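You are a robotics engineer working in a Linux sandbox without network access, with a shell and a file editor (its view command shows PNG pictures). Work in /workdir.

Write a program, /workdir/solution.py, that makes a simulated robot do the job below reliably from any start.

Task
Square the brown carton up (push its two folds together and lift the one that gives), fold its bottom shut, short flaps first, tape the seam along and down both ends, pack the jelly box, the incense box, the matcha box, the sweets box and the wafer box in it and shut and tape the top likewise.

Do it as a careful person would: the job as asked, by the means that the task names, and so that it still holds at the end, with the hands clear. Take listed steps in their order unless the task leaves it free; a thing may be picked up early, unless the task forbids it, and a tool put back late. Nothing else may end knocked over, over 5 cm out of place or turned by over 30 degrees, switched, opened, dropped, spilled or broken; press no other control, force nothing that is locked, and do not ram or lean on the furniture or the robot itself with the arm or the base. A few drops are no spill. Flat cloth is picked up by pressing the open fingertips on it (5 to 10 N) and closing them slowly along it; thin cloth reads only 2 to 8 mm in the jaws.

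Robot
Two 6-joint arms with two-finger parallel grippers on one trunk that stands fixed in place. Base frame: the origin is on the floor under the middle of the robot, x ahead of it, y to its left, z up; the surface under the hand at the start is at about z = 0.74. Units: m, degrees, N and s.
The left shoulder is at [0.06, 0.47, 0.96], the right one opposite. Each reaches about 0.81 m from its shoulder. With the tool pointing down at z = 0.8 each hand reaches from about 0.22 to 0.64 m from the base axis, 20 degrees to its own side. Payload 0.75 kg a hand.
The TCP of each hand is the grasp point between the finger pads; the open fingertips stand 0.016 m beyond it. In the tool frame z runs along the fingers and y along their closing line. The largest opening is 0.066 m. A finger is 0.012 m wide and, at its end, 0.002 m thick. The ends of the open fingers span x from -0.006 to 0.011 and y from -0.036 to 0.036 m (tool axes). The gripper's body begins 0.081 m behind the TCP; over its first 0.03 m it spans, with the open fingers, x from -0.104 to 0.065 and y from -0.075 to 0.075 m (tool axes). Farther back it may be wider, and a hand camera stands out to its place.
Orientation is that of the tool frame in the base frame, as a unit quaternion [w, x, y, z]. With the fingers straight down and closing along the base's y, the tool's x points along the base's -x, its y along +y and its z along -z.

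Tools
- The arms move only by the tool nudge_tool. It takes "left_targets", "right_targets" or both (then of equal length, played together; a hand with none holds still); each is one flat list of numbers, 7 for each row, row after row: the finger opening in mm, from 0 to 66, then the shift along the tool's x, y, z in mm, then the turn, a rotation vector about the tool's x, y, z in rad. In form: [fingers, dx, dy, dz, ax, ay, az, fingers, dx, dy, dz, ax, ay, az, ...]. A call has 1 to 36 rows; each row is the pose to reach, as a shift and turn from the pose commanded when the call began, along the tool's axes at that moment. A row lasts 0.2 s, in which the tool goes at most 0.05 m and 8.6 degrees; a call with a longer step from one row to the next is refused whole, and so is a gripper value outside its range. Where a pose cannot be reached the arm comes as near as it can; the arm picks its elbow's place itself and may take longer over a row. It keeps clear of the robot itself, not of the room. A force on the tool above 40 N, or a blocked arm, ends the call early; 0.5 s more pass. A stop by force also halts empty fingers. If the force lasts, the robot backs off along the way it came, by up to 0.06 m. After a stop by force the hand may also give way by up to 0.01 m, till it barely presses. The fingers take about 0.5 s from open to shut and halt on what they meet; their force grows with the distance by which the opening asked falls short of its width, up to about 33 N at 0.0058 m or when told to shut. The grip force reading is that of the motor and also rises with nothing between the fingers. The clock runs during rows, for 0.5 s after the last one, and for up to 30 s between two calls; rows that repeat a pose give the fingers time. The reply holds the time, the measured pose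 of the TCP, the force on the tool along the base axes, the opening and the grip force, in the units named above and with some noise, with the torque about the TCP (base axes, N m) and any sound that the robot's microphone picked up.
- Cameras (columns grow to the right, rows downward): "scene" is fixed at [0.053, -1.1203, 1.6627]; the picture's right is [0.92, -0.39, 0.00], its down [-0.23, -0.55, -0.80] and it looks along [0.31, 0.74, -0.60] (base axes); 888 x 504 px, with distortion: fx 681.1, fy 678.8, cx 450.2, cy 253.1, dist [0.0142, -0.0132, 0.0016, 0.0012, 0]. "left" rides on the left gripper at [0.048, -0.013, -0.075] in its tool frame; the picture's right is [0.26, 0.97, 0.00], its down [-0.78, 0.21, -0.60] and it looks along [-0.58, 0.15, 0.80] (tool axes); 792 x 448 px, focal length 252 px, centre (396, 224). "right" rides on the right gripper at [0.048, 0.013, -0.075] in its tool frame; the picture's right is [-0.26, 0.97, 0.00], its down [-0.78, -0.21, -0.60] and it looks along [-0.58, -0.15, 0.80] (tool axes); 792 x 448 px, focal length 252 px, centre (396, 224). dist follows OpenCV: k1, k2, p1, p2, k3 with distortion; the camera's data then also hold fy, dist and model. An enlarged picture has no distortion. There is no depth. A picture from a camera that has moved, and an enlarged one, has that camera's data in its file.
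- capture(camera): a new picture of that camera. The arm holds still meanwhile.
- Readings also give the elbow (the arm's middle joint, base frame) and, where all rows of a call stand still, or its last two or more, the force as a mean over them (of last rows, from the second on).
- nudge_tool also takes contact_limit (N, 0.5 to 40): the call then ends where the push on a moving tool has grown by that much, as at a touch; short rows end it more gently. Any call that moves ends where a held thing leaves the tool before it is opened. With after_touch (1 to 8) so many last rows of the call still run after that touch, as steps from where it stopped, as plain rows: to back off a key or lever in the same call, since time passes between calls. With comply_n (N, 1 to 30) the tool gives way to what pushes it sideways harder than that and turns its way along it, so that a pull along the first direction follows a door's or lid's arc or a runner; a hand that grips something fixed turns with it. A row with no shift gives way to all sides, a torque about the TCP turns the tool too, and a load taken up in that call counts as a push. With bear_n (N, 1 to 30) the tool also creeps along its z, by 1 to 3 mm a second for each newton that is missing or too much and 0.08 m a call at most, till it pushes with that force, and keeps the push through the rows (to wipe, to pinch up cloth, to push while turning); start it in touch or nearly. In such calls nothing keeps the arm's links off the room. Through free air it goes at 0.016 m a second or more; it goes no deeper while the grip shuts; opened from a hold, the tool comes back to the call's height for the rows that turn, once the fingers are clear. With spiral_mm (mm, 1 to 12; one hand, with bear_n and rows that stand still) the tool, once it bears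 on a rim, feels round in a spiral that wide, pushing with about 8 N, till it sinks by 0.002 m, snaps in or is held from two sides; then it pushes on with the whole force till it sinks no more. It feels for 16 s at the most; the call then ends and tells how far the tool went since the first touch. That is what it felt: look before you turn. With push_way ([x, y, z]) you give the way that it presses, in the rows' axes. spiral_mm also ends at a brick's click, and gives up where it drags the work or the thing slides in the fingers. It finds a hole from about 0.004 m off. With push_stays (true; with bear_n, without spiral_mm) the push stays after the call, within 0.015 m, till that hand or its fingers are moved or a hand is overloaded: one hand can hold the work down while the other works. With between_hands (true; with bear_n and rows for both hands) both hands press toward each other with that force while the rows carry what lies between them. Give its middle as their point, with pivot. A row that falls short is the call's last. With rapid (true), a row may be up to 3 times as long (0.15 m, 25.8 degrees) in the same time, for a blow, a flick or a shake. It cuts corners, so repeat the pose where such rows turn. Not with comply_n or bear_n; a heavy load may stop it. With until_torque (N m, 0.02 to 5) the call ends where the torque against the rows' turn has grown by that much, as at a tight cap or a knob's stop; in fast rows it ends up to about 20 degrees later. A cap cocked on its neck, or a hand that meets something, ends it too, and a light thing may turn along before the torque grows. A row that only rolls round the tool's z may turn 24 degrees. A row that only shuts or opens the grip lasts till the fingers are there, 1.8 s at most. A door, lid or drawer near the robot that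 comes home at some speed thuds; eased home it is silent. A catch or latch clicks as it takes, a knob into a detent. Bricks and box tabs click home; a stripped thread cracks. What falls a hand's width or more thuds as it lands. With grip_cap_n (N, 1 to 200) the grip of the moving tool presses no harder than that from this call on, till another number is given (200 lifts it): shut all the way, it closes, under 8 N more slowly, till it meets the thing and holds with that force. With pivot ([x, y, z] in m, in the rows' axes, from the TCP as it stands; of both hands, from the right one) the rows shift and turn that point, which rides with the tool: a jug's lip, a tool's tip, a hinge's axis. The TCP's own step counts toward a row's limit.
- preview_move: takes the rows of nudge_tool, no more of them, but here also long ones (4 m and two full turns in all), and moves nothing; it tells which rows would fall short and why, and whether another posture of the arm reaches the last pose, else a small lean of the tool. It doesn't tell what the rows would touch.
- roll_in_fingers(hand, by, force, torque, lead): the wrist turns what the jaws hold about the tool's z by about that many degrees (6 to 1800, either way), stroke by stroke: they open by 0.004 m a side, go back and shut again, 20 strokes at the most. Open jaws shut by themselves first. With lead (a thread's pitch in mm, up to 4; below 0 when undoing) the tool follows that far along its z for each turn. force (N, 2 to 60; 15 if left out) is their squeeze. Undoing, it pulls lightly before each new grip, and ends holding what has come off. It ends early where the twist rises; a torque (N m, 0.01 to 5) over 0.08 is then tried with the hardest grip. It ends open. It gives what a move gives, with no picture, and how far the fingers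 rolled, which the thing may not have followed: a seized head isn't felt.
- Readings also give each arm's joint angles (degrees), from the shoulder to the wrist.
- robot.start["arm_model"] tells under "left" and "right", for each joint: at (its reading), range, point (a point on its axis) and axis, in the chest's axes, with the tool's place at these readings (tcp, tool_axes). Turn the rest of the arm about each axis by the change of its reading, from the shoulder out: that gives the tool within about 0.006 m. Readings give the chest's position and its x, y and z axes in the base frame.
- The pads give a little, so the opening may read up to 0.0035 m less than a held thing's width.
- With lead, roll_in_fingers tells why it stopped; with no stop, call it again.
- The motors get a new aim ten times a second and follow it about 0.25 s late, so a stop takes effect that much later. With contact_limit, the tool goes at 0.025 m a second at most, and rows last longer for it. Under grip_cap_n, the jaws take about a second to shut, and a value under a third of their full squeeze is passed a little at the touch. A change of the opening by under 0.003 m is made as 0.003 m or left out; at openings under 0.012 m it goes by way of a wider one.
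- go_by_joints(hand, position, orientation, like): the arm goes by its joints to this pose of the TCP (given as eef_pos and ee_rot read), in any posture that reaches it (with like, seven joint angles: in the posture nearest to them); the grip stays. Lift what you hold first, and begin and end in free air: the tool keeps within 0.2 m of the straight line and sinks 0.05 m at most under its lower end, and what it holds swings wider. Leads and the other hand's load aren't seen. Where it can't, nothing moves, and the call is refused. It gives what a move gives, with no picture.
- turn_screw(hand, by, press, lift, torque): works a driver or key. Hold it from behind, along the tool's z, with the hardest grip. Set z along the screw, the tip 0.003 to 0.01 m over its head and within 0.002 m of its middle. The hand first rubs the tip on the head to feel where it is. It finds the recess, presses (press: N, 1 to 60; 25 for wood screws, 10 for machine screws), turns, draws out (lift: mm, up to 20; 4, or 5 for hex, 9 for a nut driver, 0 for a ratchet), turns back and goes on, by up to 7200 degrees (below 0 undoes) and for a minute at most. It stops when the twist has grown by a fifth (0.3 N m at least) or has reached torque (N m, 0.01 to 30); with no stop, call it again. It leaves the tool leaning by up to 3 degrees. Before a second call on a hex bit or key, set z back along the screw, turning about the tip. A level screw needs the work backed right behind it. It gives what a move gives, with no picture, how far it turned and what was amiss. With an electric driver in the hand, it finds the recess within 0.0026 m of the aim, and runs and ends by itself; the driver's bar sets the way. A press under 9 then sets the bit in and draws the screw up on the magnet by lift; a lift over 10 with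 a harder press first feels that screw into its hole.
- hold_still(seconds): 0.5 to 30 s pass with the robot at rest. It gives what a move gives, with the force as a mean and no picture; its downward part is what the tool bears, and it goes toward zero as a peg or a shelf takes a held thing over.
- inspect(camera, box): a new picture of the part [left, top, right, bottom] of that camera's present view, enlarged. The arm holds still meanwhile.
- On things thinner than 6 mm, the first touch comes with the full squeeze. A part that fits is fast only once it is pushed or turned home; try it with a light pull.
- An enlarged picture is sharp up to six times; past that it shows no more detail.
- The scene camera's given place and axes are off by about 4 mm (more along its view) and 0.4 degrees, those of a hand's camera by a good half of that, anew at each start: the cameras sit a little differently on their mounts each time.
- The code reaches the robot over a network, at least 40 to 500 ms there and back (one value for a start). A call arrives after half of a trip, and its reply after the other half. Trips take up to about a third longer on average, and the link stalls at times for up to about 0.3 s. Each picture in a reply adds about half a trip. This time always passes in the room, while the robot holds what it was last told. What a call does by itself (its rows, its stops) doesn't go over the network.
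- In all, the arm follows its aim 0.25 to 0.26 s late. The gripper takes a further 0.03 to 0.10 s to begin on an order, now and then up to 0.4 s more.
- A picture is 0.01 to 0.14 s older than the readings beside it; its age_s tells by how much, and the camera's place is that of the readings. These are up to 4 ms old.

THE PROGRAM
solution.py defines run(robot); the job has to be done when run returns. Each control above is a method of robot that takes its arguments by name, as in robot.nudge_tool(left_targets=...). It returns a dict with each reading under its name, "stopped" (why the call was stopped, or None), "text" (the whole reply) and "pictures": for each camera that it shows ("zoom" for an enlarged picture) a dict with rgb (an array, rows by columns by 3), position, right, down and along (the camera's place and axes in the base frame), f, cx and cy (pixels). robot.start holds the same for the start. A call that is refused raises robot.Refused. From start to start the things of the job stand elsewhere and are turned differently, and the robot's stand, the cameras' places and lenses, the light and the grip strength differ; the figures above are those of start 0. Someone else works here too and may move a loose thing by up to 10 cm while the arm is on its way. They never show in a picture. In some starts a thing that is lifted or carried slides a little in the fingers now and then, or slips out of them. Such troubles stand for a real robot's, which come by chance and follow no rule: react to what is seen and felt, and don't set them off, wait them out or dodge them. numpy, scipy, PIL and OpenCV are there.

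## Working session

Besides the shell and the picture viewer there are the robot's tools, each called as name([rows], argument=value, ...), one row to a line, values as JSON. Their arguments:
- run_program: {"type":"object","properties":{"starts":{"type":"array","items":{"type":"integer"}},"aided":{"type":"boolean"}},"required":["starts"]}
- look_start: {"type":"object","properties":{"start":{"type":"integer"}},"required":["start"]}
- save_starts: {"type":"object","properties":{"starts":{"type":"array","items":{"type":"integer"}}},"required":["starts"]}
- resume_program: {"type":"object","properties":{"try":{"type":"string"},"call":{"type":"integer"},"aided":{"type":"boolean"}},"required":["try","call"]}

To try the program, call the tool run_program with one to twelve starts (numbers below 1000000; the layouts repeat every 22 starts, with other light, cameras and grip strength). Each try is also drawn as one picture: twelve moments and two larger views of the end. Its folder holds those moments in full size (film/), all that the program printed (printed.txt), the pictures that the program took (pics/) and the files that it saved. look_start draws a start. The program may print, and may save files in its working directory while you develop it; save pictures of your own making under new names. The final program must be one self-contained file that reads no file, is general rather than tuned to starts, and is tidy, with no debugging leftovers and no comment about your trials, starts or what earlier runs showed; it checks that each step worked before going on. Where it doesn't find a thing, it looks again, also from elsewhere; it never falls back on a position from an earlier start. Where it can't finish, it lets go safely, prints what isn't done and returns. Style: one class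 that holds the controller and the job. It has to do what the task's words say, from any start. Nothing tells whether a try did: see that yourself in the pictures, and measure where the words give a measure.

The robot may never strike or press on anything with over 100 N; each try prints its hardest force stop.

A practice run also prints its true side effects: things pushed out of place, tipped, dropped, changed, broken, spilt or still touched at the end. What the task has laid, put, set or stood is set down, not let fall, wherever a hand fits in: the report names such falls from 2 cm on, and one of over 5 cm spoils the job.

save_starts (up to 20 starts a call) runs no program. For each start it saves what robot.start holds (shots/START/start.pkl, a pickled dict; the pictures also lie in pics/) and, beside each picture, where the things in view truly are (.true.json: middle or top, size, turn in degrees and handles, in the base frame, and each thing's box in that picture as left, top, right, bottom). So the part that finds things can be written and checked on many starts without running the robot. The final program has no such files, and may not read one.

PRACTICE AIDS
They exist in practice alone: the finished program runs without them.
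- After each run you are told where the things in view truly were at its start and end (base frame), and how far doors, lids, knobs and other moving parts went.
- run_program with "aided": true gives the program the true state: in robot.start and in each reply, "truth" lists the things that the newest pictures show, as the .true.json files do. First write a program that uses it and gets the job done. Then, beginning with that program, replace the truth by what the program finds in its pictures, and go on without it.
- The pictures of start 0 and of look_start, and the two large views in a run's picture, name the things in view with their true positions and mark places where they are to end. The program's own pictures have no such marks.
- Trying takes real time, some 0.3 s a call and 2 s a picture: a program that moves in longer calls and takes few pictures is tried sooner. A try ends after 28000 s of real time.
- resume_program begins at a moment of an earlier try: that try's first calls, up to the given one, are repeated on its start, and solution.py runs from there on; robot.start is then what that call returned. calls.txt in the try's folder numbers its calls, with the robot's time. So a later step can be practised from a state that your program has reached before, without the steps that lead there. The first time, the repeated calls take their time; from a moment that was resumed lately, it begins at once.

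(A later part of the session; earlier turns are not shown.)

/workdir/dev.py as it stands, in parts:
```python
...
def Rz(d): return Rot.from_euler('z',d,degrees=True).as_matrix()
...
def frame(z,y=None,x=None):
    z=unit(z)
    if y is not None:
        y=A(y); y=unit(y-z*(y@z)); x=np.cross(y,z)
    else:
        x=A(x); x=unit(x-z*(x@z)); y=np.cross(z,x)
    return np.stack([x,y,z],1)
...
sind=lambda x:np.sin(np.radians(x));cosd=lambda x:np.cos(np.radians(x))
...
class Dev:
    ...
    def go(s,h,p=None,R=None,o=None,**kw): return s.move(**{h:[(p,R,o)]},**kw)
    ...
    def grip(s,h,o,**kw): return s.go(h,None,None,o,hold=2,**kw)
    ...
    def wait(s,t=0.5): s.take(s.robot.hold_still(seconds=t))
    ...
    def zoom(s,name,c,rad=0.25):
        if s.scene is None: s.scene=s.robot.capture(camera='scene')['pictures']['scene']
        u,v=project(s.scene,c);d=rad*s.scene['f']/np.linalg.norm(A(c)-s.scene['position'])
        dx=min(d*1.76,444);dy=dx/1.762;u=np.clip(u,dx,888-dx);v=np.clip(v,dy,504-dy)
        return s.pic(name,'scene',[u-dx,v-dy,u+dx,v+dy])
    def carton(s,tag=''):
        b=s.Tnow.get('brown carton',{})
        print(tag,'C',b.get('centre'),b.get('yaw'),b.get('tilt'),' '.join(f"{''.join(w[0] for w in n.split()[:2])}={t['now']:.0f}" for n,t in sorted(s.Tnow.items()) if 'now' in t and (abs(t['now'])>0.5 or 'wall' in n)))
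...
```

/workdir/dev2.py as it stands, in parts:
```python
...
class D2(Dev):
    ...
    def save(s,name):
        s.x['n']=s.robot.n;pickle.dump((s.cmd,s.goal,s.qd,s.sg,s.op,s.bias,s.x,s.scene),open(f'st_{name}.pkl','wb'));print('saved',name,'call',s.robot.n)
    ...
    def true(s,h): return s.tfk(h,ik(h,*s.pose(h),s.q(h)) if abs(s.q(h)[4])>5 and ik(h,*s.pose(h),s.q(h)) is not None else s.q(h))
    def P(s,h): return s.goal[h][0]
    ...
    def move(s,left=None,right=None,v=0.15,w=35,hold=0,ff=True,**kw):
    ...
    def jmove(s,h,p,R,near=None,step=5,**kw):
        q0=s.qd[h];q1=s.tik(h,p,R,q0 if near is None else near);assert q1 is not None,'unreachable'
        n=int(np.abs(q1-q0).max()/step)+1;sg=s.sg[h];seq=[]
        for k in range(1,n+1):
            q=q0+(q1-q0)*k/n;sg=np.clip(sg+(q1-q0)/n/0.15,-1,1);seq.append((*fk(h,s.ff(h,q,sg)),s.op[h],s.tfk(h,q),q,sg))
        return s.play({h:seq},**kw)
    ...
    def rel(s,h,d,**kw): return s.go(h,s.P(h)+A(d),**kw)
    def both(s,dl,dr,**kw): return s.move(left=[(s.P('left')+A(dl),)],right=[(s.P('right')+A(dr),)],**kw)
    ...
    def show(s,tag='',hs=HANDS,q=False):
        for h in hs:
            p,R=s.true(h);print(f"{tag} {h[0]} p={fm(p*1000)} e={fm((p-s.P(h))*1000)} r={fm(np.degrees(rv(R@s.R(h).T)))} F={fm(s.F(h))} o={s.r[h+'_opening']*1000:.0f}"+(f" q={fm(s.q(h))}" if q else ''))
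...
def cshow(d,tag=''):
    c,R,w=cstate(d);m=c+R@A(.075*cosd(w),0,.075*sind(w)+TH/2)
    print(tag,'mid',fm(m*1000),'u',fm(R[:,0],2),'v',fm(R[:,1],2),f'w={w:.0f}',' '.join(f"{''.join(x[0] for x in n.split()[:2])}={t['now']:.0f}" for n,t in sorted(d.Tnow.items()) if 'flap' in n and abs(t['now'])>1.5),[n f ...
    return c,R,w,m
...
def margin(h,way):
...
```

resume_program(try="031_start8", call=82, aided=true)

```text
start 8: the program crashed; ended at 212 s after 16 calls; force stops 0; side effects: gift carton front bottom is still touched; gift carton left bottom is still touched; gift carton right bottom is still touched; picture: runs/040_start8/film.png
truly, at the start (base frame, m): brown carton middle [0.426, -0.128, 0.742], turned -98.0 degrees; jelly box middle [0.347, 0.07, 0.756], turned -83.0 degrees; brown carton inside top [0.382, -0.122, 0.818], turned -98.0 degrees; incense box middle [0.429, 0.1, 0.754], turned -92.0 degrees; matcha box middle [0.618, 0.038, 0.759], turned 87.0 degrees; sweets box middle [0.495, 0.241, 0.756], turned -131.0 degrees; wafer box middle [0.618, 0.15, 0.758], turned 24.0 degrees; brown carton left bottom flap middle [0.347, -0.081, 0.748], turned to 0.0 degrees (shut 90.0, open 0.0); brown carton front bottom flap middle [0.338, -0.116, 0.742], turned to 0.0 degrees (shut 90.0, open 0.0); brown carton left wall middle [0.431, -0.094, 0.748], turned to 2.0 degrees (shut 90.0, open 0.0); brown carton back bottom flap middle [0.316, -0.264, 0.751], turned to 0.0 degrees (shut 90.0, open 0.0); brown carton back wall middle [0.404, -0.277, 0.751], turned to 178.0 degrees (shut 90.0, open 0.0); brown carton right bottom flap middle [0.315, -0.299, 0.744], turned to -0.0 degrees (shut 90.0, open 0.0); brown carton left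 top flap middle [0.515, -0.106, 0.748], turned to 0.0 degrees (shut 90.0, open 0.0); brown carton front top flap middle [0.514, -0.141, 0.742], turned to 0.0 degrees (shut 90.0, open 0.0); brown carton right wall middle [0.399, -0.312, 0.744], turned to 2.0 degrees (shut 90.0, open 0.0)
truly, at the end (base frame, m): brown carton middle [0.283, -0.023, 0.89], turned -91.0 degrees; jelly box middle [0.332, 0.251, 0.756], turned -90.0 degrees; brown carton inside top [0.362, -0.017, 0.93], turned -91.0 degrees; matcha box middle [0.625, 0.04, 0.759], turned 88.0 degrees; sweets box middle [0.495, 0.241, 0.756], turned -131.0 degrees; wafer box middle [0.618, 0.15, 0.758], turned 24.0 degrees; brown carton back wall middle [0.436, -0.033, 0.883], turned to 92.5 degrees (shut 90.0, open 0.0); brown carton front bottom flap middle [0.293, -0.008, 0.977], turned to 7.3 degrees (shut 90.0, open 0.0); brown carton right bottom flap middle [0.361, -0.102, 0.926], turned to 121.9 degrees (shut 90.0, open 0.0); brown carton left bottom flap middle [0.361, 0.052, 0.913], turned to 100.3 degrees (shut 90.0, open 0.0); brown carton back bottom flap middle [0.441, -0.017, 0.97], turned to -0.7 degrees (shut 90.0, open 0.0); brown carton right wall middle [0.358, -0.138, 0.906], turned to 87.5 degrees (shut 90.0, open 0.0); brown carton back top flap middle [0.431, -0.048, 0.796], turned to 0.8 degrees (shut 90.0, open 0.0); brown carton left wall middle [0.361, 0.082, 0.867], turned to 87.5 degrees (shut 90.0, open 0.0); brown carton front top flap middle [0.278, -0.039, 0.803], turned to -0.2 degrees (shut 90.0, open 0.0); brown carton right top flap middle [0.353, -0.153, 0.822], turned to -0.0 degrees (shut 90.0, open 0.0)
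truly, parts that move: brown carton left bottom flap turns from 90 (shut) to 0 (open) degrees: 0 at the start, 0 to 100.3 on the way, 100.3 at the end; brown carton front bottom flap turns from 90 (shut) to 0 (open) degrees: 0 at the start, -0.1 to 7.3 on the way, 7.3 at the end; brown carton left wall turns from 90 (shut) to 0 (open) degrees: 2 at the start, 2 to 88.4 on the way, 87.5 at the end; brown carton back bottom flap turns from 90 (shut) to 0 (open) degrees: 0 at the start, -0.9 to 0 on the way, -0.7 at the end; brown carton back wall turns from 90 (shut) to 0 (open) degrees: 178 at the start, 91.6 to 178 on the way, 92.5 at the end; brown carton right bottom flap turns from 90 (shut) to 0 (open) degrees: -0 at the start, -0 to 121.9 on the way, 121.9 at the end; brown carton left top flap turns from 90 (shut) to 0 (open) degrees: 0 at the start, 0 to 0 on the way, 0 at the end; brown carton front top flap turns from 90 (shut) to 0 (open) degrees: 0 at the start, -0.3 to 0.8 on the way, -0.2 at the end
 mid 354,-28,866 u -0.01,-1.00,0.00 v 0.00,-0.00,-1.00 w=87 lb=64 rb=72 
above l p=244,52,979 e=-1,-1,-1 r=0,-0,-0 F=-1,-0,2 o=0 q=69,-2,126,102,-6,-98
above r p=376,-30,981 e=0,-2,2 r=0,-0,-0 F=-14,-17,-7 o=46 q=53,39,46,3,94,55
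in mid 354,-28,866 u -0.01,-1.00,0.00 v 0.00,-0.00,-1.00 w=87 lb=64 rb=72 
saved in call 90
open mid 354,-29,866 u -0.00,-1.00,-0.00 v -0.00,0.00,-1.00 w=88 lb=63 rb=72 
 r p=376,-28,939 e=-0,0,2 r=0,-0,-0 F=7,9,6 o=64
0.1
0 mid 355,-28,866 u -0.00,-1.00,0.00 v -0.00,-0.00,-1.00 w=88 lb=65 rb=74 
 r p=377,-27,936 e=1,1,7 r=1,-1,-1 F=10,10,14 o=62
0.0
-8 mid 355,-28,866 u 0.00,-1.00,0.00 v -0.00,-0.00,-1.00 w=88 lb=68 rb=77 
 r p=377,-27,932 e=1,2,12 r=1,-1,-1 F=9,10,18 o=59
0.1
-16 mid 356,-27,866 u 0.01,-1.00,0.00 v -0.00,-0.00,-1.00 w=88 lb=70 rb=80 
 r p=378,-26,929 e=2,2,16 r=1,-1,-0 F=7,8,21 o=57
0.1
-24 mid 357,-27,866 u 0.01,-1.00,0.00 v 0.00,-0.00,-1.00 w=88 bt=2 lb=75 rb=85 
 r p=379,-26,923 e=3,2,18 r=2,-1,-0 F=6,4,18 o=54
0.1
-30 mid 357,-26,867 u 0.01,-1.00,0.00 v -0.00,-0.00,-1.00 w=88 bt=2 lb=84 rb=93 
 r p=379,-26,912 e=3,2,14 r=1,-1,-0 F=4,5,10 o=52
0.1
saved wedge call 97
20 mid 359,-28,886 u -0.01,-0.98,0.17 v -0.05,-0.17,-0.98 w=88 fb=7 lb=100 rb=122 
 l p=286,50,988 e=-2,-3,2 r=-1,-1,0 F=-8,10,3 o=0
 r p=381,-30,903 e=5,-2,4 r=0,-1,-1 F=6,2,5 o=64
Traceback (most recent call last):
  File "solution.py", line 21, in run
    d.move(left=[L(a)],v=0.05);cshow(d,a);d.show()
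    ~~~~~~^^^^^^^^^^^^^^^^^^^^
  File "/workdir/dev2.py", line 58, in move
    assert q1 is not None and np.abs(q1-q).max()<75,f'unreachable {h} {g[0]} {q} {q1} {ik_all(h,*g)}'
           ^^^^^^^^^^^^^^^^^^^^^^^^^^^^^^^^^^^^^^^^
AssertionError: unreachable left [0.2957 0.0524 0.982 ] [  61.5781    0.3303  121.9191  163.6812   -1.8947 -163.9857] [ 60.2906   1.4199 121.4101   3.7678   3.7941  -4.7801] [array([ 60.6211,   0.7895, 122.0329,  -3.7464,   2.1598,   3.8425]), array([  60.6211,    0.7895,  122.0329,  176.2536,   -2.1598, -176.1575])]
```

```bash
cd /workdir && ./vw 2 700
```

```text
/workdir/runs/040_start8 1
```

View /workdir/v/a.png

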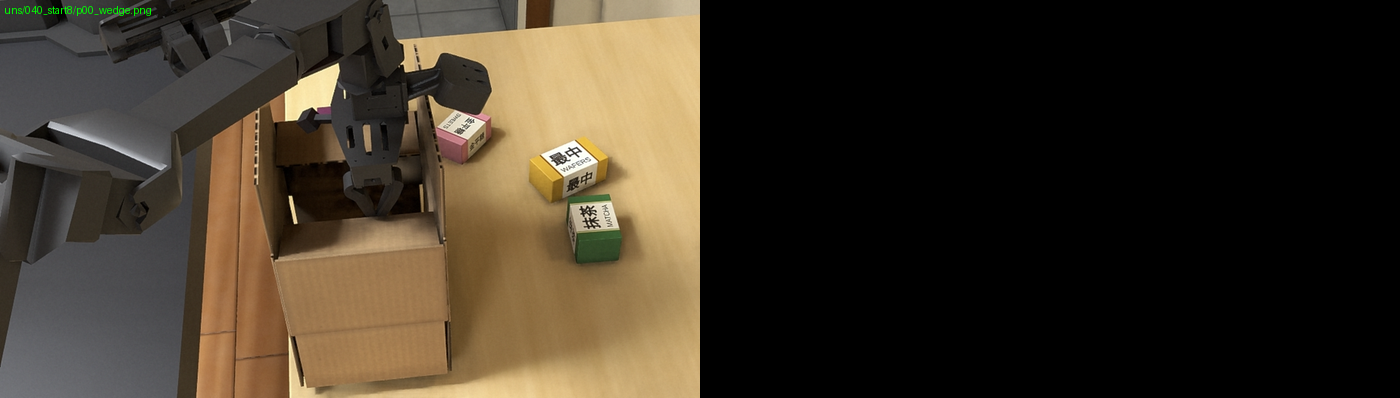

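```bash
cd /workdir
cat > solution.py <<'E'
import sys;sys.path.insert(0,'/workdir')
from dev2 import *
def run(robot):
    d=D2(robot,state='040:in');d.wait()
    c,R,w,m=cshow(d);u,v,n=R.T;top=m+0.0465*Z
    G=frame(-Z,x=-n);cen=top+n*0.022
    W=lambda z,o:(cen+Z*(z/1000+0.016),G,o)
    def tip(s,a,du,r=.058,t=32,azd=-60):
        o=s*n;hinge=m+o*0.075+0.0505*Z+u*du;e=Z*cosd(a)-o*sind(a);nn=o*cosd(a)+Z*sind(a);az=Rz(azd)@o
        G=frame(-Z*cosd(t)-az*sind(t),x=az);return hinge+e*r+nn*0.008-G[:,2]*0.014,G,0
    L=lambda a:tip(-1,a,-0.06)
    d.jmove('left',*L(-20)[:2],near=margin('left',[L(-20),L(90)])[1])
    d.move(right=[W(2,46)],v=0.03);o=66;d.grip('right',o)
    for z in(-2,-6,-10,-14,-18,-21,-23):
        now=d.r['right_opening']*1000
        while o-now>3.5: o-=3
        d.move(right=[W(z,o)],v=0.03);cshow(d,f'{z} {o}');d.show('',['right'])
    d.save('wedge')
    for a in(20,45,70,100):
        d.move(left=[L(a)],v=0.05);cshow(d,a);d.show()
    d.zoom('fold',top,0.2);d.save('fold')
    d.grip('right',20);d.rel('right',0.05*Z);cshow(d,'out');d.rel('right',0.16*u+0.02*Z);d.show()
    F=lambda a:tip(1,a,0.03,t=30,azd=-90)
    d.op['right']=0;d.go('right',F(-25)[0]+0.13*u+0.02*Z);d.jmove('right',F(-25)[0]+0.05*u,F(0)[1],near=margin('right',[F(-25),F(90)])[1]);d.go('right',*F(-25))
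    for a in(20,45,70,100):
        d.move(right=[F(a)],v=0.05);cshow(d,a);d.show()
    d.wait(5);d.zoom('both',top,0.2);d.save('both')
    d.both(0.05*Z-0.02*n,0.05*Z+0.02*n,v=0.05);cshow(d,'rest');d.save('rest');d.zoom('rest',top,0.2)
E
```

```text
(no output)
```

resume_program(try="040_start8", call=90, aided=true)

```text
start 8: the program ran to its end; ended at 253 s after 30 calls; force stops 1, the hardest at 40 N; side effects: none; picture: runs/041_start8/film.png
truly, at the start (base frame, m): brown carton middle [0.426, -0.128, 0.742], turned -98.0 degrees; jelly box middle [0.347, 0.07, 0.756], turned -83.0 degrees; brown carton inside top [0.382, -0.122, 0.818], turned -98.0 degrees; incense box middle [0.429, 0.1, 0.754], turned -92.0 degrees; matcha box middle [0.618, 0.038, 0.759], turned 87.0 degrees; sweets box middle [0.495, 0.241, 0.756], turned -131.0 degrees; wafer box middle [0.618, 0.15, 0.758], turned 24.0 degrees; brown carton left bottom flap middle [0.347, -0.081, 0.748], turned to 0.0 degrees (shut 90.0, open 0.0); brown carton front bottom flap middle [0.338, -0.116, 0.742], turned to 0.0 degrees (shut 90.0, open 0.0); brown carton left wall middle [0.431, -0.094, 0.748], turned to 2.0 degrees (shut 90.0, open 0.0); brown carton back bottom flap middle [0.316, -0.264, 0.751], turned to 0.0 degrees (shut 90.0, open 0.0); brown carton back wall middle [0.404, -0.277, 0.751], turned to 178.0 degrees (shut 90.0, open 0.0); brown carton right bottom flap middle [0.315, -0.299, 0.744], turned to -0.0 degrees (shut 90.0, open 0.0); brown carton left top flap middle [0.515, -0.106, 0.748], turned to 0.0 degrees (shut 90.0, open 0.0); brown carton front top flap middle [0.514, -0.141, 0.742], turned to 0.0 degrees (shut 90.0, open 0.0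); brown carton right wall middle [0.399, -0.312, 0.744], turned to 2.0 degrees (shut 90.0, open 0.0)
truly, at the end (base frame, m): brown carton middle [0.312, -0.151, 0.866], turned -107.0 degrees; jelly box middle [0.332, 0.251, 0.756], turned -90.0 degrees; brown carton inside top [0.385, -0.174, 0.911], turned -107.0 degrees; incense box middle [0.412, 0.27, 0.754], turned -90.0 degrees; matcha box middle [0.625, 0.04, 0.759], turned 88.0 degrees; sweets box middle [0.495, 0.241, 0.756], turned -131.0 degrees; wafer box middle [0.618, 0.15, 0.758], turned 24.0 degrees; brown carton left bottom flap middle [0.406, -0.103, 0.922], turned to 76.4 degrees (shut 90.0, open 0.0); brown carton front bottom flap middle [0.318, -0.153, 0.955], turned to 9.7 degrees (shut 90.0, open 0.0); brown carton left wall middle [0.417, -0.067, 0.866], turned to 89.5 degrees (shut 90.0, open 0.0); brown carton back bottom flap middle [0.459, -0.197, 0.955], turned to -0.9 degrees (shut 90.0, open 0.0); brown carton back wall middle [0.458, -0.197, 0.866], turned to 90.5 degrees (shut 90.0, open 0.0); brown carton right bottom flap middle [0.363, -0.247, 0.925], turned to 71.3 degrees (shut 90.0, open 0.0); brown carton left top flap middle [0.417, -0.067, 0.782], turned to 0.1 degrees (shut 90.0, open 0.0); brown carton front top flap middle [0.312, -0.151, 0.778], turned to 0.9 degrees (shut 90.0, open 0.0); brown carton right wall middle [0.353, -0.281, 0.866], turned to 89.5 degrees (shut 90.0, open 0.0)
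truly, parts that move: brown carton left bottom flap turns from 90 (shut) to 0 (open) degrees: 0 at the start, 0 to 80.1 on the way, 76.4 at the end; brown carton front bottom flap turns from 90 (shut) to 0 (open) degrees: 0 at the start, -0.1 to 26.4 on the way, 9.7 at the end; brown carton left wall turns from 90 (shut) to 0 (open) degrees: 2 at the start, 2 to 91.7 on the way, 89.5 at the end; brown carton back bottom flap turns from 90 (shut) to 0 (open) degrees: 0 at the start, -0.9 to 0 on the way, -0.9 at the end; brown carton back wall turns from 90 (shut) to 0 (open) degrees: 178 at the start, 88.3 to 178 on the way, 90.5 at the end; brown carton right bottom flap turns from 90 (shut) to 0 (open) degrees: -0 at the start, -0 to 87.3 on the way, 71.3 at the end; brown carton left top flap turns from 90 (shut) to 0 (open) degrees: 0 at the start, 0 to 0.1 on the way, 0.1 at the end; brown carton front top flap turns from 90 (shut) to 0 (open) degrees: 0 at the start, -10.1 to 0.9 on the way, 0.9 at the end
930 e=2,1,15 r=1,-1,-0 F=3,2,15 o=56
-18 57 mid 356,-29,866 u 0.01,-1.00,0.00 v 0.00,-0.00,-1.00 w=88 bt=2 lb=70 rb=79 
 r p=378,-27,925 e=2,1,14 r=1,-1,-0 F=4,2,14 o=53
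-21 54 mid 357,-29,866 u 0.02,-1.00,0.00 v -0.00,-0.00,-1.00 w=88 bt=2 lb=72 rb=81 
 r p=378,-28,922 e=2,1,14 r=1,-1,-0 F=1,-0,12 o=51
-23 54 mid 357,-28,866 u 0.02,-1.00,0.00 v -0.00,-0.00,-1.00 w=88 bt=2 lb=76 rb=84 
 r p=378,-28,918 e=2,1,12 r=1,-1,-0 F=3,1,12 o=49
saved wedge call 101
20 mid 359,-29,867 u 0.02,-1.00,-0.00 v -0.00,0.00,-1.00 w=89 bt=4 fb=8 lb=77 rb=86 
 l p=281,37,985 e=-7,-2,-1 r=0,0,-0 F=-11,14,-4 o=0
 r p=381,-29,916 e=5,-1,10 r=1,-1,-1 F=-5,-10,7 o=48
45 mid 364,-31,866 u 0.02,-1.00,-0.00 v -0.00,0.00,-1.00 w=91 bt=8 fb=16 lb=77 rb=86 
 l p=296,32,982 e=-15,-7,7 r=-1,0,-1 F=-17,12,4 o=0
 r p=384,-31,916 e=8,-2,10 r=1,-1,-1 F=-3,-11,5 o=48
70 mid 372,-35,866 u -0.01,-1.00,0.00 v -0.01,-0.00,-1.00 w=92 bt=10 fb=22 ft=-5 lb=78 rb=86 
 l p=308,26,974 e=-19,-12,18 r=-2,-0,-2 F=-21,13,12 o=0
 r p=390,-35,915 e=14,-6,9 r=1,-2,-2 F=1,-11,5 o=48
100 mid 379,-39,865 u -0.03,-1.00,-0.00 v -0.01,0.00,-1.00 w=92 bt=14 fb=25 ft=-9 lb=79 rb=87 
 l p=319,24,972 e=-15,-15,45 r=-5,-2,-2 F=-19,10,33 o=0
 r p=397,-39,913 e=21,-11,7 r=0,-2,-2 F=7,-9,3 o=48
saved fold call 106
   ! stopped in row 2 (left hand): the force on the tool passed its limit at 40 N (the readings are from after the stop); the commanded pose is now the measured one
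out mid 385,-41,866 u -0.03,-1.00,0.00 v -0.00,-0.00,-1.00 w=92 bt=9 fb=23 ft=-3 lb=79 rb=87 
 l p=321,22,975 e=-13,-17,48 r=-5,-3,-2 F=0,0,1 o=0
 r p=393,-197,940 e=4,-3,5 r=1,-1,-1 F=12,10,2 o=20
20 mid 392,-179,866 u -0.32,-0.95,-0.00 v 0.00,0.00,-1.00 w=89 bt=4 fb=7 lb=77 rb=71 
 l p=322,23,973 e=-12,-16,47 r=-5,-3,-2 F=1,0,0 o=0
 r p=422,-70,993 e=6,-5,6 r=1,-1,-1 F=14,11,2 o=0
45 mid 392,-179,866 u -0.32,-0.95,-0.00 v 0.00,0.00,-1.00 w=89 fb=7 lb=77 rb=71 
 l p=322,23,973 e=-12,-16,47 r=-5,-3,-2 F=-1,0,2 o=0
 r p=399,-70,982 e=6,-5,7 r=1,-1,-1 F=14,10,2 o=0
70 mid 392,-179,866 u -0.32,-0.95,-0.00 v 0.00,0.00,-1.00 w=89 fb=7 lb=77 rb=71 
 l p=322,23,973 e=-13,-16,46 r=-5,-3,-2 F=-1,0,1 o=0
 r p=384,-69,963 e=7,-4,6 r=1,-1,-1 F=13,10,0 o=0
100 mid 387,-176,867 u -0.30,-0.95,0.00 v 0.01,-0.01,-1.00 w=89 bt=4 fb=9 lb=77 rb=71 
 l p=322,23,973 e=-13,-16,46 r=-5,-3,-2 F=0,0,-0 o=0
 r p=378,-68,940 e=8,-3,13 r=1,-1,-1 F=7,2,11 o=0
saved both call 118
rest mid 385,-174,866 u -0.29,-0.96,-0.00 v -0.00,0.00,-1.00 w=90 fb=10 lb=76 rb=71 
saved rest call 119
```

```bash
cd /workdir && ./vw 2 700
```

```text
/workdir/runs/041_start8 3
```

View /workdir/v/a.png

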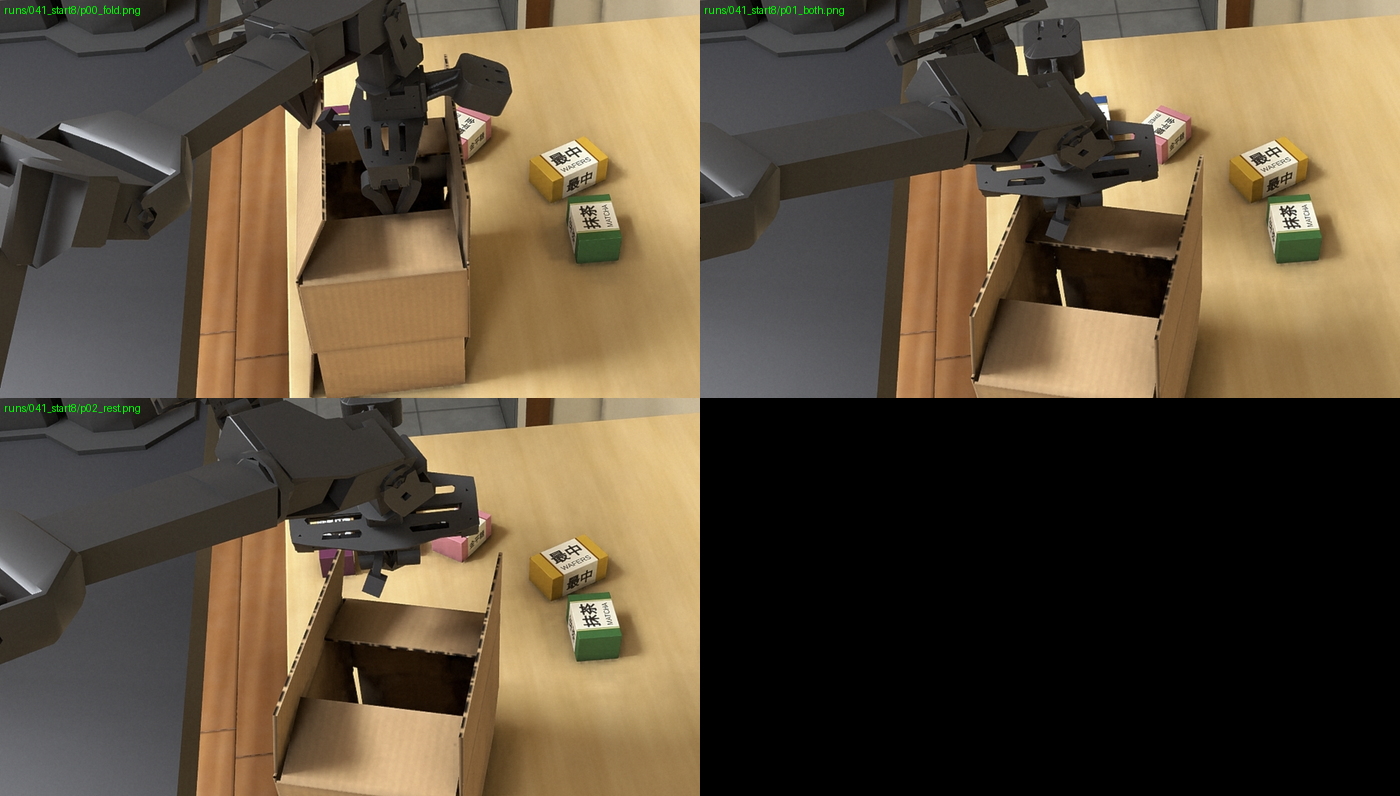

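```bash
cd /workdir
cat > solution.py <<'E'
import sys;sys.path.insert(0,'/workdir')
from dev2 import *
def run(robot):
    d=D2(robot,state='031:stand');d.wait()
    c,R,w,m=cshow(d);u,v,n=R.T;top=m+0.0465*Z
    def tip(s,r,a,t):
        o=s*u;hinge=m+o*0.11+0.0465*Z;e=Z*cosd(a)-o*sind(a);nn=o*cosd(a)+Z*sind(a)
        G=frame(-Z*cosd(t)-o*sind(t),x=o);return hinge+e*r+nn*0.009-G[:,2]*0.014,G
    T=lambda s,a:tip(s,.05 if a<=90 else .05-(a-90)*0.00015,a,45 if a<=90 else 45-(a-90)*0.16)
    mv=lambda L,**k:d.move(left=[T(-1,a) for a in L],right=[T(1,a) for a in L],**k)
    mv((0,30,60,90,115,138),v=0.07);d.wait(5);cshow(d,'bent');d.show();mv((115,90,60,30),v=0.1);c,R,w,m=cshow(d,' rest');u,v,n=R.T;top=m+0.0465*Z
    d.both(-0.06*u+0.05*Z,0.03*u+0.03*Z)
    G=frame(-Z,x=-n);cen=top+n*0.035
    W=lambda z,o:(cen+Z*(z/1000+0.016),G,o)
    def tip(s,a,du,r=.058,t=32,azd=-60):
        o=s*n;hinge=m+o*0.075+0.0505*Z+u*du;e=Z*cosd(a)-o*sind(a);nn=o*cosd(a)+Z*sind(a);az=Rz(azd)@o
        G=frame(-Z*cosd(t)-az*sind(t),x=az);return hinge+e*r+nn*0.008-G[:,2]*0.014,G,0
    L=lambda a:tip(-1,a,-0.06)
    d.jmove('left',L(-20)[0]+0.04*Z,L(0)[1],near=margin('left',[L(-20),L(90)])[1]);d.go('left',*L(-20))
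    p=W(50,48)[0];d.jmove('right',p+u*0.14+0.01*Z,G,near=margin('right',[W(50,0),W(0,0)])[1]);d.go('right',p,G,50)
    z=11;d.move(right=[W(z,50)],v=0.05);d.save('in');o=66;d.grip('right',o)
    for k in range(14):
        now=d.r['right_opening']*1000;tz=(d.true('right')[0]-top)[2]*1000-16
        E=np.arange(-20,21,.5);e=E[np.argmin(np.abs(220-152*cosd(E)-now-0.77*(3.5+76*sind(E)-tz)))]
        cshow(d,f'z={z} tz={tz:.0f} o={o} now={now:.1f} e={e}')
        if e<=-3: break
        while o-now>4: o-=3
        z-=5 if e>8 else 3;d.move(right=[W(z,o)],v=0.03)
    d.save('wedge')
    for a in(30,65,105):
        d.move(left=[L(a)],v=0.05);cshow(d,a);d.show()
    d.zoom('fold',top,0.2);d.save('fold')
E
```

```text
(no output)
```

resume_program(try="031_start8", call=68, aided=true)

```text
start 8: the program ran to its end; ended at 191 s after 24 calls; force stops 0; side effects: gift carton back bottom is still touched; gift carton front bottom is still touched; gift carton left bottom is still touched; gift carton right bottom is still touched; picture: runs/042_start8/film.png
truly, at the start (base frame, m): brown carton middle [0.426, -0.128, 0.742], turned -98.0 degrees; jelly box middle [0.347, 0.07, 0.756], turned -83.0 degrees; brown carton inside top [0.382, -0.122, 0.818], turned -98.0 degrees; incense box middle [0.429, 0.1, 0.754], turned -92.0 degrees; matcha box middle [0.618, 0.038, 0.759], turned 87.0 degrees; sweets box middle [0.495, 0.241, 0.756], turned -131.0 degrees; wafer box middle [0.618, 0.15, 0.758], turned 24.0 degrees; brown carton left bottom flap middle [0.347, -0.081, 0.748], turned to 0.0 degrees (shut 90.0, open 0.0); brown carton front bottom flap middle [0.338, -0.116, 0.742], turned to 0.0 degrees (shut 90.0, open 0.0); brown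 carton left wall middle [0.431, -0.094, 0.748], turned to 2.0 degrees (shut 90.0, open 0.0); brown carton back bottom flap middle [0.316, -0.264, 0.751], turned to 0.0 degrees (shut 90.0, open 0.0); brown carton back wall middle [0.404, -0.277, 0.751], turned to 178.0 degrees (shut 90.0, open 0.0); brown carton right bottom flap middle [0.315, -0.299, 0.744], turned to -0.0 degrees (shut 90.0, open 0.0); brown carton left top flap middle [0.515, -0.106, 0.748], turned to 0.0 degrees (shut 90.0, open 0.0); brown carton front top flap middle [0.514, -0.141, 0.742], turned to 0.0 degrees (shut 90.0, open 0.0); brown carton right wall middle [0.399, -0.312, 0.744], turned to 2.0 degrees (shut 90.0, open 0.0)
truly, at the end (base frame, m): brown carton middle [0.284, -0.038, 0.866], turned -90.0 degrees; jelly box middle [0.332, 0.251, 0.756], turned -90.0 degrees; brown carton inside top [0.361, -0.037, 0.911], turned -90.0 degrees; incense box middle [0.412, 0.27, 0.754], turned -90.0 degrees; matcha box middle [0.625, 0.04, 0.759], turned 88.0 degrees; sweets box middle [0.495, 0.241, 0.756], turned -131.0 degrees; wafer box middle [0.618, 0.15, 0.758], turned 24.0 degrees; brown carton left bottom flap middle [0.361, 0.038, 0.907], turned to 99.7 degrees (shut 90.0, open 0.0); brown carton back wall middle [0.438, -0.035, 0.866], turned to 89.3 degrees (shut 90.0, open 0.0); brown carton back bottom flap middle [0.437, -0.035, 0.955], turned to 1.7 degrees (shut 90.0, open 0.0); brown carton front bottom flap middle [0.322, -0.038, 0.916], turned to 90.8 degrees (shut 90.0, open 0.0); brown carton right bottom flap middle [0.361, -0.111, 0.907], turned to 99.2 degrees (shut 90.0, open 0.0); brown carton left wall middle [0.36, 0.075, 0.866], turned to 90.7 degrees (shut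 90.0, open 0.0); brown carton right wall middle [0.362, -0.148, 0.866], turned to 90.7 degrees (shut 90.0, open 0.0); brown carton back top flap middle [0.433, -0.035, 0.778], turned to 7.0 degrees (shut 90.0, open 0.0); brown carton left top flap middle [0.36, 0.075, 0.781], turned to 0.1 degrees (shut 90.0, open 0.0)
truly, parts that move: brown carton left bottom flap turns from 90 (shut) to 0 (open) degrees: 0 at the start, 0 to 131.2 on the way, 99.7 at the end; brown carton front bottom flap turns from 90 (shut) to 0 (open) degrees: 0 at the start, -1.2 to 90.8 on the way, 90.8 at the end; brown carton left wall turns from 90 (shut) to 0 (open) degrees: 2 at the start, 2 to 90.7 on the way, 90.7 at the end; brown carton back bottom flap turns from 90 (shut) to 0 (open) degrees: 0 at the start, -1.6 to 1.7 on the way, 1.7 at the end; brown carton back wall turns from 90 (shut) to 0 (open) degrees: 178 at the start, 89.3 to 178 on the way, 89.3 at the end; brown carton right bottom flap turns from 90 (shut) to 0 (open) degrees: -0 at the start, -0 to 130.5 on the way, 99.2 at the end; brown carton left top flap turns from 90 (shut) to 0 (open) degrees: 0 at the start, 0 to 0.1 on the way, 0.1 at the end; brown carton front top flap turns from 90 (shut) to 0 (open) degrees: 0 at the start, 0 to 1.4 on the way, 1.4 at the end
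 mid 356,-26,866 u -0.00,-1.00,0.00 v -0.00,-0.00,-1.00 w=87  
bent mid 355,-28,866 u -0.01,-1.00,-0.00 v 0.00,0.00,-1.00 w=87 lb=131 rb=130 
 l p=356,53,905 e=0,-4,7 r=-1,-1,0 F=2,-4,7 o=0
 r p=355,-105,904 e=-0,4,6 r=1,0,-1 F=1,3,10 o=0
 rest mid 355,-29,866 u -0.00,-1.00,-0.00 v 0.00,0.00,-1.00 w=88 lb=77 rb=77 
saved in call 78
z=11 tz=11 o=66 now=64.8 e=13.0 mid 346,-33,866 u 0.07,-1.00,0.00 v -0.00,-0.00,-1.00 w=87 lb=72 rb=72 
z=6 tz=10 o=66 now=63.7 e=13.0 mid 346,-32,866 u 0.07,-1.00,0.00 v -0.00,-0.00,-1.00 w=87 lb=73 rb=74 
z=1 tz=9 o=66 now=63.2 e=12.5 mid 347,-32,866 u 0.07,-1.00,-0.00 v 0.00,0.00,-1.00 w=87 lb=74 rb=75 
z=-4 tz=7 o=66 now=62.3 e=11.0 mid 348,-32,866 u 0.07,-1.00,-0.00 v 0.00,0.00,-1.00 w=87 lb=75 rb=76 
z=-9 tz=5 o=66 now=61.4 e=10.5 mid 348,-32,866 u 0.07,-1.00,0.00 v -0.00,-0.00,-1.00 w=87 lb=76 rb=78 
z=-14 tz=1 o=63 now=59.2 e=8.5 mid 348,-32,866 u 0.07,-1.00,-0.00 v 0.00,0.00,-1.00 w=87 bb=-2 lb=80 rb=81 
z=-19 tz=-2 o=63 now=58.1 e=6.0 mid 348,-32,866 u 0.07,-1.00,0.00 v 0.00,-0.00,-1.00 w=87 bb=-2 lb=82 rb=84 
z=-22 tz=-10 o=60 now=56.5 e=1.0 mid 349,-32,866 u 0.07,-1.00,0.00 v 0.00,-0.00,-1.00 w=87 lb=88 rb=89 
z=-25 tz=-15 o=60 now=56.3 e=-2.0 mid 349,-32,866 u 0.07,-1.00,-0.00 v 0.00,0.00,-1.00 w=87 lb=92 rb=93 
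z=-28 tz=-20 o=60 now=56.9 e=-6.0 mid 348,-32,866 u 0.07,-1.00,0.00 v 0.00,-0.00,-1.00 w=87 lb=96 rb=96 
saved wedge call 88
30 mid 354,-36,870 u 0.05,-1.00,-0.00 v -0.05,-0.00,-1.00 w=88 bb=2 fb=16 lb=100 rb=100 
 l p=287,33,986 e=-11,-4,3 r=-0,0,-1 F=-14,12,0 o=0
 r p=398,-34,906 e=9,-4,5 r=0,-1,-1 F=7,0,5 o=58
65 mid 360,-36,866 u 0.01,-1.00,-0.00 v -0.00,0.00,-1.00 w=90 bt=7 fb=49 lb=99 rb=99 
 l p=315,33,965 e=-10,-5,5 r=-1,0,-1 F=-14,11,4 o=0
 r p=399,-34,906 e=9,-5,5 r=0,-1,-1 F=5,2,6 o=59
105 mid 361,-37,866 u 0.01,-1.00,-0.00 v -0.00,0.00,-1.00 w=91 bb=2 bt=7 fb=91 lb=100 rb=99 
 l p=330,31,938 e=-4,-7,16 r=-2,-1,-0 F=-4,-1,17 o=0
 r p=399,-34,906 e=9,-5,5 r=0,-1,-1 F=5,-0,6 o=59
saved fold call 92
```

```bash
cd /workdir && ./vw 2 700; head -14 runs/042*/printed.txt | cut -c1-130
```

```text
/workdir/runs/042_start8 1
 mid 356,-26,866 u -0.00,-1.00,0.00 v -0.00,-0.00,-1.00 w=87  
bent mid 355,-28,866 u -0.01,-1.00,-0.00 v 0.00,0.00,-1.00 w=87 lb=131 rb=130 
 l p=356,53,905 e=0,-4,7 r=-1,-1,0 F=2,-4,7 o=0
 r p=355,-105,904 e=-0,4,6 r=1,0,-1 F=1,3,10 o=0
 rest mid 355,-29,866 u -0.00,-1.00,-0.00 v 0.00,0.00,-1.00 w=88 lb=77 rb=77 
saved in call 78
z=11 tz=11 o=66 now=64.8 e=13.0 mid 346,-33,866 u 0.07,-1.00,0.00 v -0.00,-0.00,-1.00 w=87 lb=72 rb=72 
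z=6 tz=10 o=66 now=63.7 e=13.0 mid 346,-32,866 u 0.07,-1.00,0.00 v -0.00,-0.00,-1.00 w=87 lb=73 rb=74 
z=1 tz=9 o=66 now=63.2 e=12.5 mid 347,-32,866 u 0.07,-1.00,-0.00 v 0.00,0.00,-1.00 w=87 lb=74 rb=75 
z=-4 tz=7 o=66 now=62.3 e=11.0 mid 348,-32,866 u 0.07,-1.00,-0.00 v 0.00,0.00,-1.00 w=87 lb=75 rb=76 
z=-9 tz=5 o=66 now=61.4 e=10.5 mid 348,-32,866 u 0.07,-1.00,0.00 v -0.00,-0.00,-1.00 w=87 lb=76 rb=78 
z=-14 tz=1 o=63 now=59.2 e=8.5 mid 348,-32,866 u 0.07,-1.00,-0.00 v 0.00,0.00,-1.00 w=87 bb=-2 lb=80 rb=81 
z=-19 tz=-2 o=63 now=58.1 e=6.0 mid 348,-32,866 u 0.07,-1.00,0.00 v 0.00,-0.00,-1.00 w=87 bb=-2 lb=82 rb=84 
z=-22 tz=-10 o=60 now=56.5 e=1.0 mid 349,-32,866 u 0.07,-1.00,0.00 v 0.00,-0.00,-1.00 w=87 lb=88 rb=89 
```

View /workdir/v/a.png

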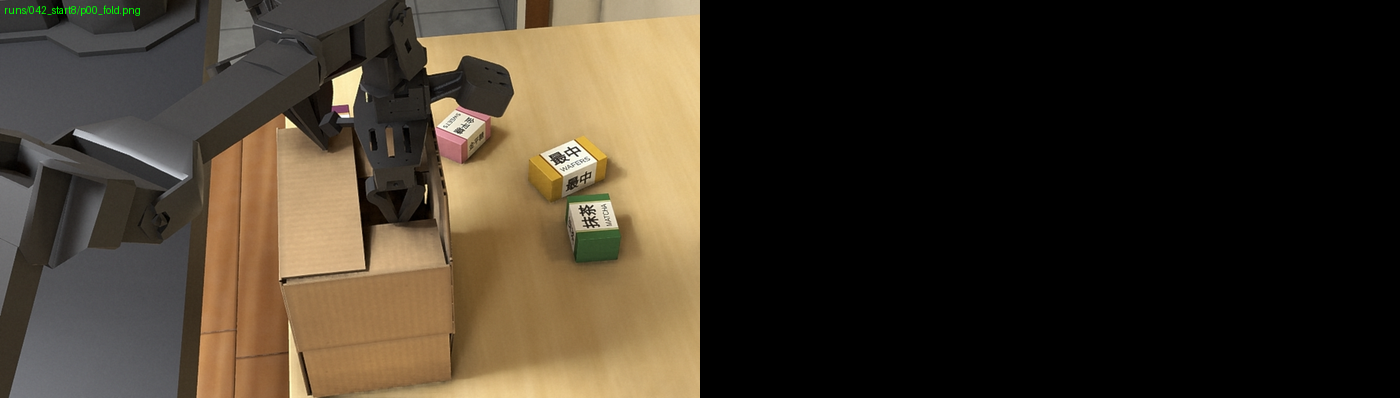

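```bash
cd /workdir
cat > solution.py <<'E'
import sys;sys.path.insert(0,'/workdir')
from dev2 import *
def run(robot):
    d=D2(robot,state='042:fold');d.wait()
    c,R,w,m=cshow(d);u,v,n=R.T;top=m+0.0465*Z
    def tip(s,a,du,r=.058,t=32,azd=-60):
        o=s*n;hinge=m+o*0.075+0.0505*Z+u*du;e=Z*cosd(a)-o*sind(a);nn=o*cosd(a)+Z*sind(a);az=Rz(azd)@o
        G=frame(-Z*cosd(t)-az*sind(t),x=az);return hinge+e*r+nn*0.008-G[:,2]*0.014,G,0
    d.grip('right',30);d.rel('right',0.06*Z+0.005*n);cshow(d,'out');d.go('right',d.P('right')+0.19*u+0.02*Z,None,0);d.show()
    F=lambda a:tip(1,a,0.03)
    d.jmove('right',F(-25)[0]+0.14*u+0.01*n,F(0)[1],near=margin('right',[F(-25),F(90)])[1]);d.go('right',*F(-25));cshow(d)
    for a in(30,65,105):
        d.move(right=[F(a)],v=0.05);cshow(d,a);d.show()
    d.wait(5);d.zoom('both',top,0.2);d.save('both')
    d.both(0.06*Z-0.02*n,0.06*Z+0.02*n,v=0.05);cshow(d,'rest');d.wait(10);cshow(d,'rest');d.save('rest');d.zoom('rest',top,0.2)
E
```

```text
(no output)
```

resume_program(try="042_start8", call=92, aided=true)

```text
start 8: the program ran to its end; ended at 230 s after 14 calls; force stops 0; side effects: none; picture: runs/043_start8/film.png
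truly, at the start (base frame, m): brown carton middle [0.426, -0.128, 0.742], turned -98.0 degrees; jelly box middle [0.347, 0.07, 0.756], turned -83.0 degrees; brown carton inside top [0.382, -0.122, 0.818], turned -98.0 degrees; incense box middle [0.429, 0.1, 0.754], turned -92.0 degrees; matcha box middle [0.618, 0.038, 0.759], turned 87.0 degrees; sweets box middle [0.495, 0.241, 0.756], turned -131.0 degrees; wafer box middle [0.618, 0.15, 0.758], turned 24.0 degrees; brown carton left bottom flap middle [0.347, -0.081, 0.748], turned to 0.0 degrees (shut 90.0, open 0.0); brown carton front bottom flap middle [0.338, -0.116, 0.742], turned to 0.0 degrees (shut 90.0, open 0.0); brown carton left wall middle [0.431, -0.094, 0.748], turned to 2.0 degrees (shut 90.0, open 0.0); brown carton back bottom flap middle [0.316, -0.264, 0.751], turned to 0.0 degrees (shut 90.0, open 0.0); brown carton back wall middle [0.404, -0.277, 0.751], turned to 178.0 degrees (shut 90.0, open 0.0); brown carton right bottom flap middle [0.315, -0.299, 0.744], turned to -0.0 degrees (shut 90.0, open 0.0); brown carton left top flap middle [0.515, -0.106, 0.748], turned to 0.0 degrees (shut 90.0, open 0.0); brown carton front top flap middle [0.514, -0.141, 0.742], turned to 0.0 degrees (shut 90.0, open 0.0); brown carton right wall middle [0.399, -0.312, 0.744], turned to 2.0 degrees (shut 90.0, open 0.0)
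truly, at the end (base frame, m): brown carton middle [0.274, -0.028, 0.866], turned -95.0 degrees; jelly box middle [0.332, 0.251, 0.756], turned -90.0 degrees; brown carton inside top [0.35, -0.035, 0.911], turned -95.0 degrees; incense box middle [0.412, 0.27, 0.754], turned -90.0 degrees; matcha box middle [0.625, 0.04, 0.759], turned 88.0 degrees; sweets box middle [0.495, 0.241, 0.756], turned -131.0 degrees; wafer box middle [0.618, 0.15, 0.758], turned 24.0 degrees; brown carton back bottom flap middle [0.397, -0.037, 0.941], turned to 52.0 degrees (shut 90.0, open 0.0); brown carton front bottom flap middle [0.304, -0.03, 0.94], turned to 52.8 degrees (shut 90.0, open 0.0); brown carton left bottom flap middle [0.358, 0.04, 0.915], turned to 87.7 degrees (shut 90.0, open 0.0); brown carton right bottom flap middle [0.343, -0.107, 0.915], turned to 87.7 degrees (shut 90.0, open 0.0); brown carton back wall middle [0.427, -0.04, 0.866], turned to 89.3 degrees (shut 90.0, open 0.0); brown carton left wall middle [0.361, 0.078, 0.866], turned to 90.7 degrees (shut 90.0, open 0.0); brown carton right wall middle [0.34, -0.145, 0.866], turned to 90.7 degrees (shut 90.0, open 0.0); brown carton back top flap middle [0.426, -0.04, 0.778], turned to 1.6 degrees (shut 90.0, open 0.0); brown carton left top flap middle [0.361, 0.078, 0.782], turned to 0.1 degrees (shut 90.0, open 0.0)
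truly, parts that move: brown carton left bottom flap turns from 90 (shut) to 0 (open) degrees: 0 at the start, 0 to 131.2 on the way, 87.7 at the end; brown carton front bottom flap turns from 90 (shut) to 0 (open) degrees: 0 at the start, -1.2 to 90.8 on the way, 52.8 at the end; brown carton left wall turns from 90 (shut) to 0 (open) degrees: 2 at the start, 2 to 92.4 on the way, 90.7 at the end; brown carton back bottom flap turns from 90 (shut) to 0 (open) degrees: 0 at the start, -1.6 to 90.3 on the way, 52 at the end; brown carton back wall turns from 90 (shut) to 0 (open) degrees: 178 at the start, 87.6 to 178 on the way, 89.3 at the end; brown carton right bottom flap turns from 90 (shut) to 0 (open) degrees: -0 at the start, -0 to 130.5 on the way, 87.7 at the end; brown carton left top flap turns from 90 (shut) to 0 (open) degrees: 0 at the start, 0 to 0.1 on the way, 0.1 at the end; brown carton front top flap turns from 90 (shut) to 0 (open) degrees: 0 at the start, -1.7 to 1.4 on the way, 0.1 at the end
 mid 361,-37,866 u 0.01,-1.00,0.00 v 0.00,-0.00,-1.00 w=91 bb=2 bt=7 fb=91 lb=100 rb=99 
out mid 363,-37,866 u 0.01,-1.00,0.00 v -0.00,-0.00,-1.00 w=91 fb=90 lb=90 rb=90 
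 l p=333,31,938 e=-2,-6,16 r=-2,-1,-0 F=-4,0,14 o=0
 r p=396,-218,979 e=0,1,-2 r=-0,0,0 F=12,10,3 o=0
 mid 363,-37,866 u 0.01,-1.00,0.00 v -0.00,-0.00,-1.00 w=91 fb=90 ft=-2 lb=90 rb=90 
30 mid 355,-39,866 u -0.07,-1.00,0.00 v -0.00,-0.00,-1.00 w=92 bb=12 fb=90 lb=90 rb=90 
 l p=329,28,938 e=-5,-9,16 r=-2,-1,-1 F=-6,-1,14 o=0
 r p=427,-79,977 e=10,-7,-5 r=-0,-0,-1 F=23,10,1 o=0
65 mid 353,-39,866 u -0.08,-1.00,0.00 v -0.00,-0.00,-1.00 w=92 bb=43 fb=90 lb=90 rb=90 
 l p=329,28,938 e=-5,-9,16 r=-2,-1,-1 F=-5,-1,15 o=0
 r p=402,-78,966 e=11,-5,6 r=1,-1,-1 F=22,8,7 o=0
105 mid 354,-39,866 u -0.08,-1.00,0.00 v -0.00,-0.00,-1.00 w=92 bb=90 bt=4 fb=90 lb=90 rb=90 
 l p=330,29,938 e=-4,-9,16 r=-2,-1,-1 F=-5,-2,14 o=0
 r p=390,-75,937 e=8,-3,16 r=1,-1,-1 F=10,-3,21 o=0
saved both call 103
rest mid 350,-34,866 u -0.09,-1.00,0.00 v 0.00,-0.00,-1.00 w=91 bb=52 bt=2 fb=53 lb=88 rb=88 
rest mid 350,-34,866 u -0.09,-1.00,0.00 v 0.00,-0.00,-1.00 w=91 bb=52 bt=2 fb=53 lb=88 rb=88 
saved rest call 105
```

```bash
cd /workdir && ./vw 2 700
```

```text
/workdir/runs/043_start8 2
```

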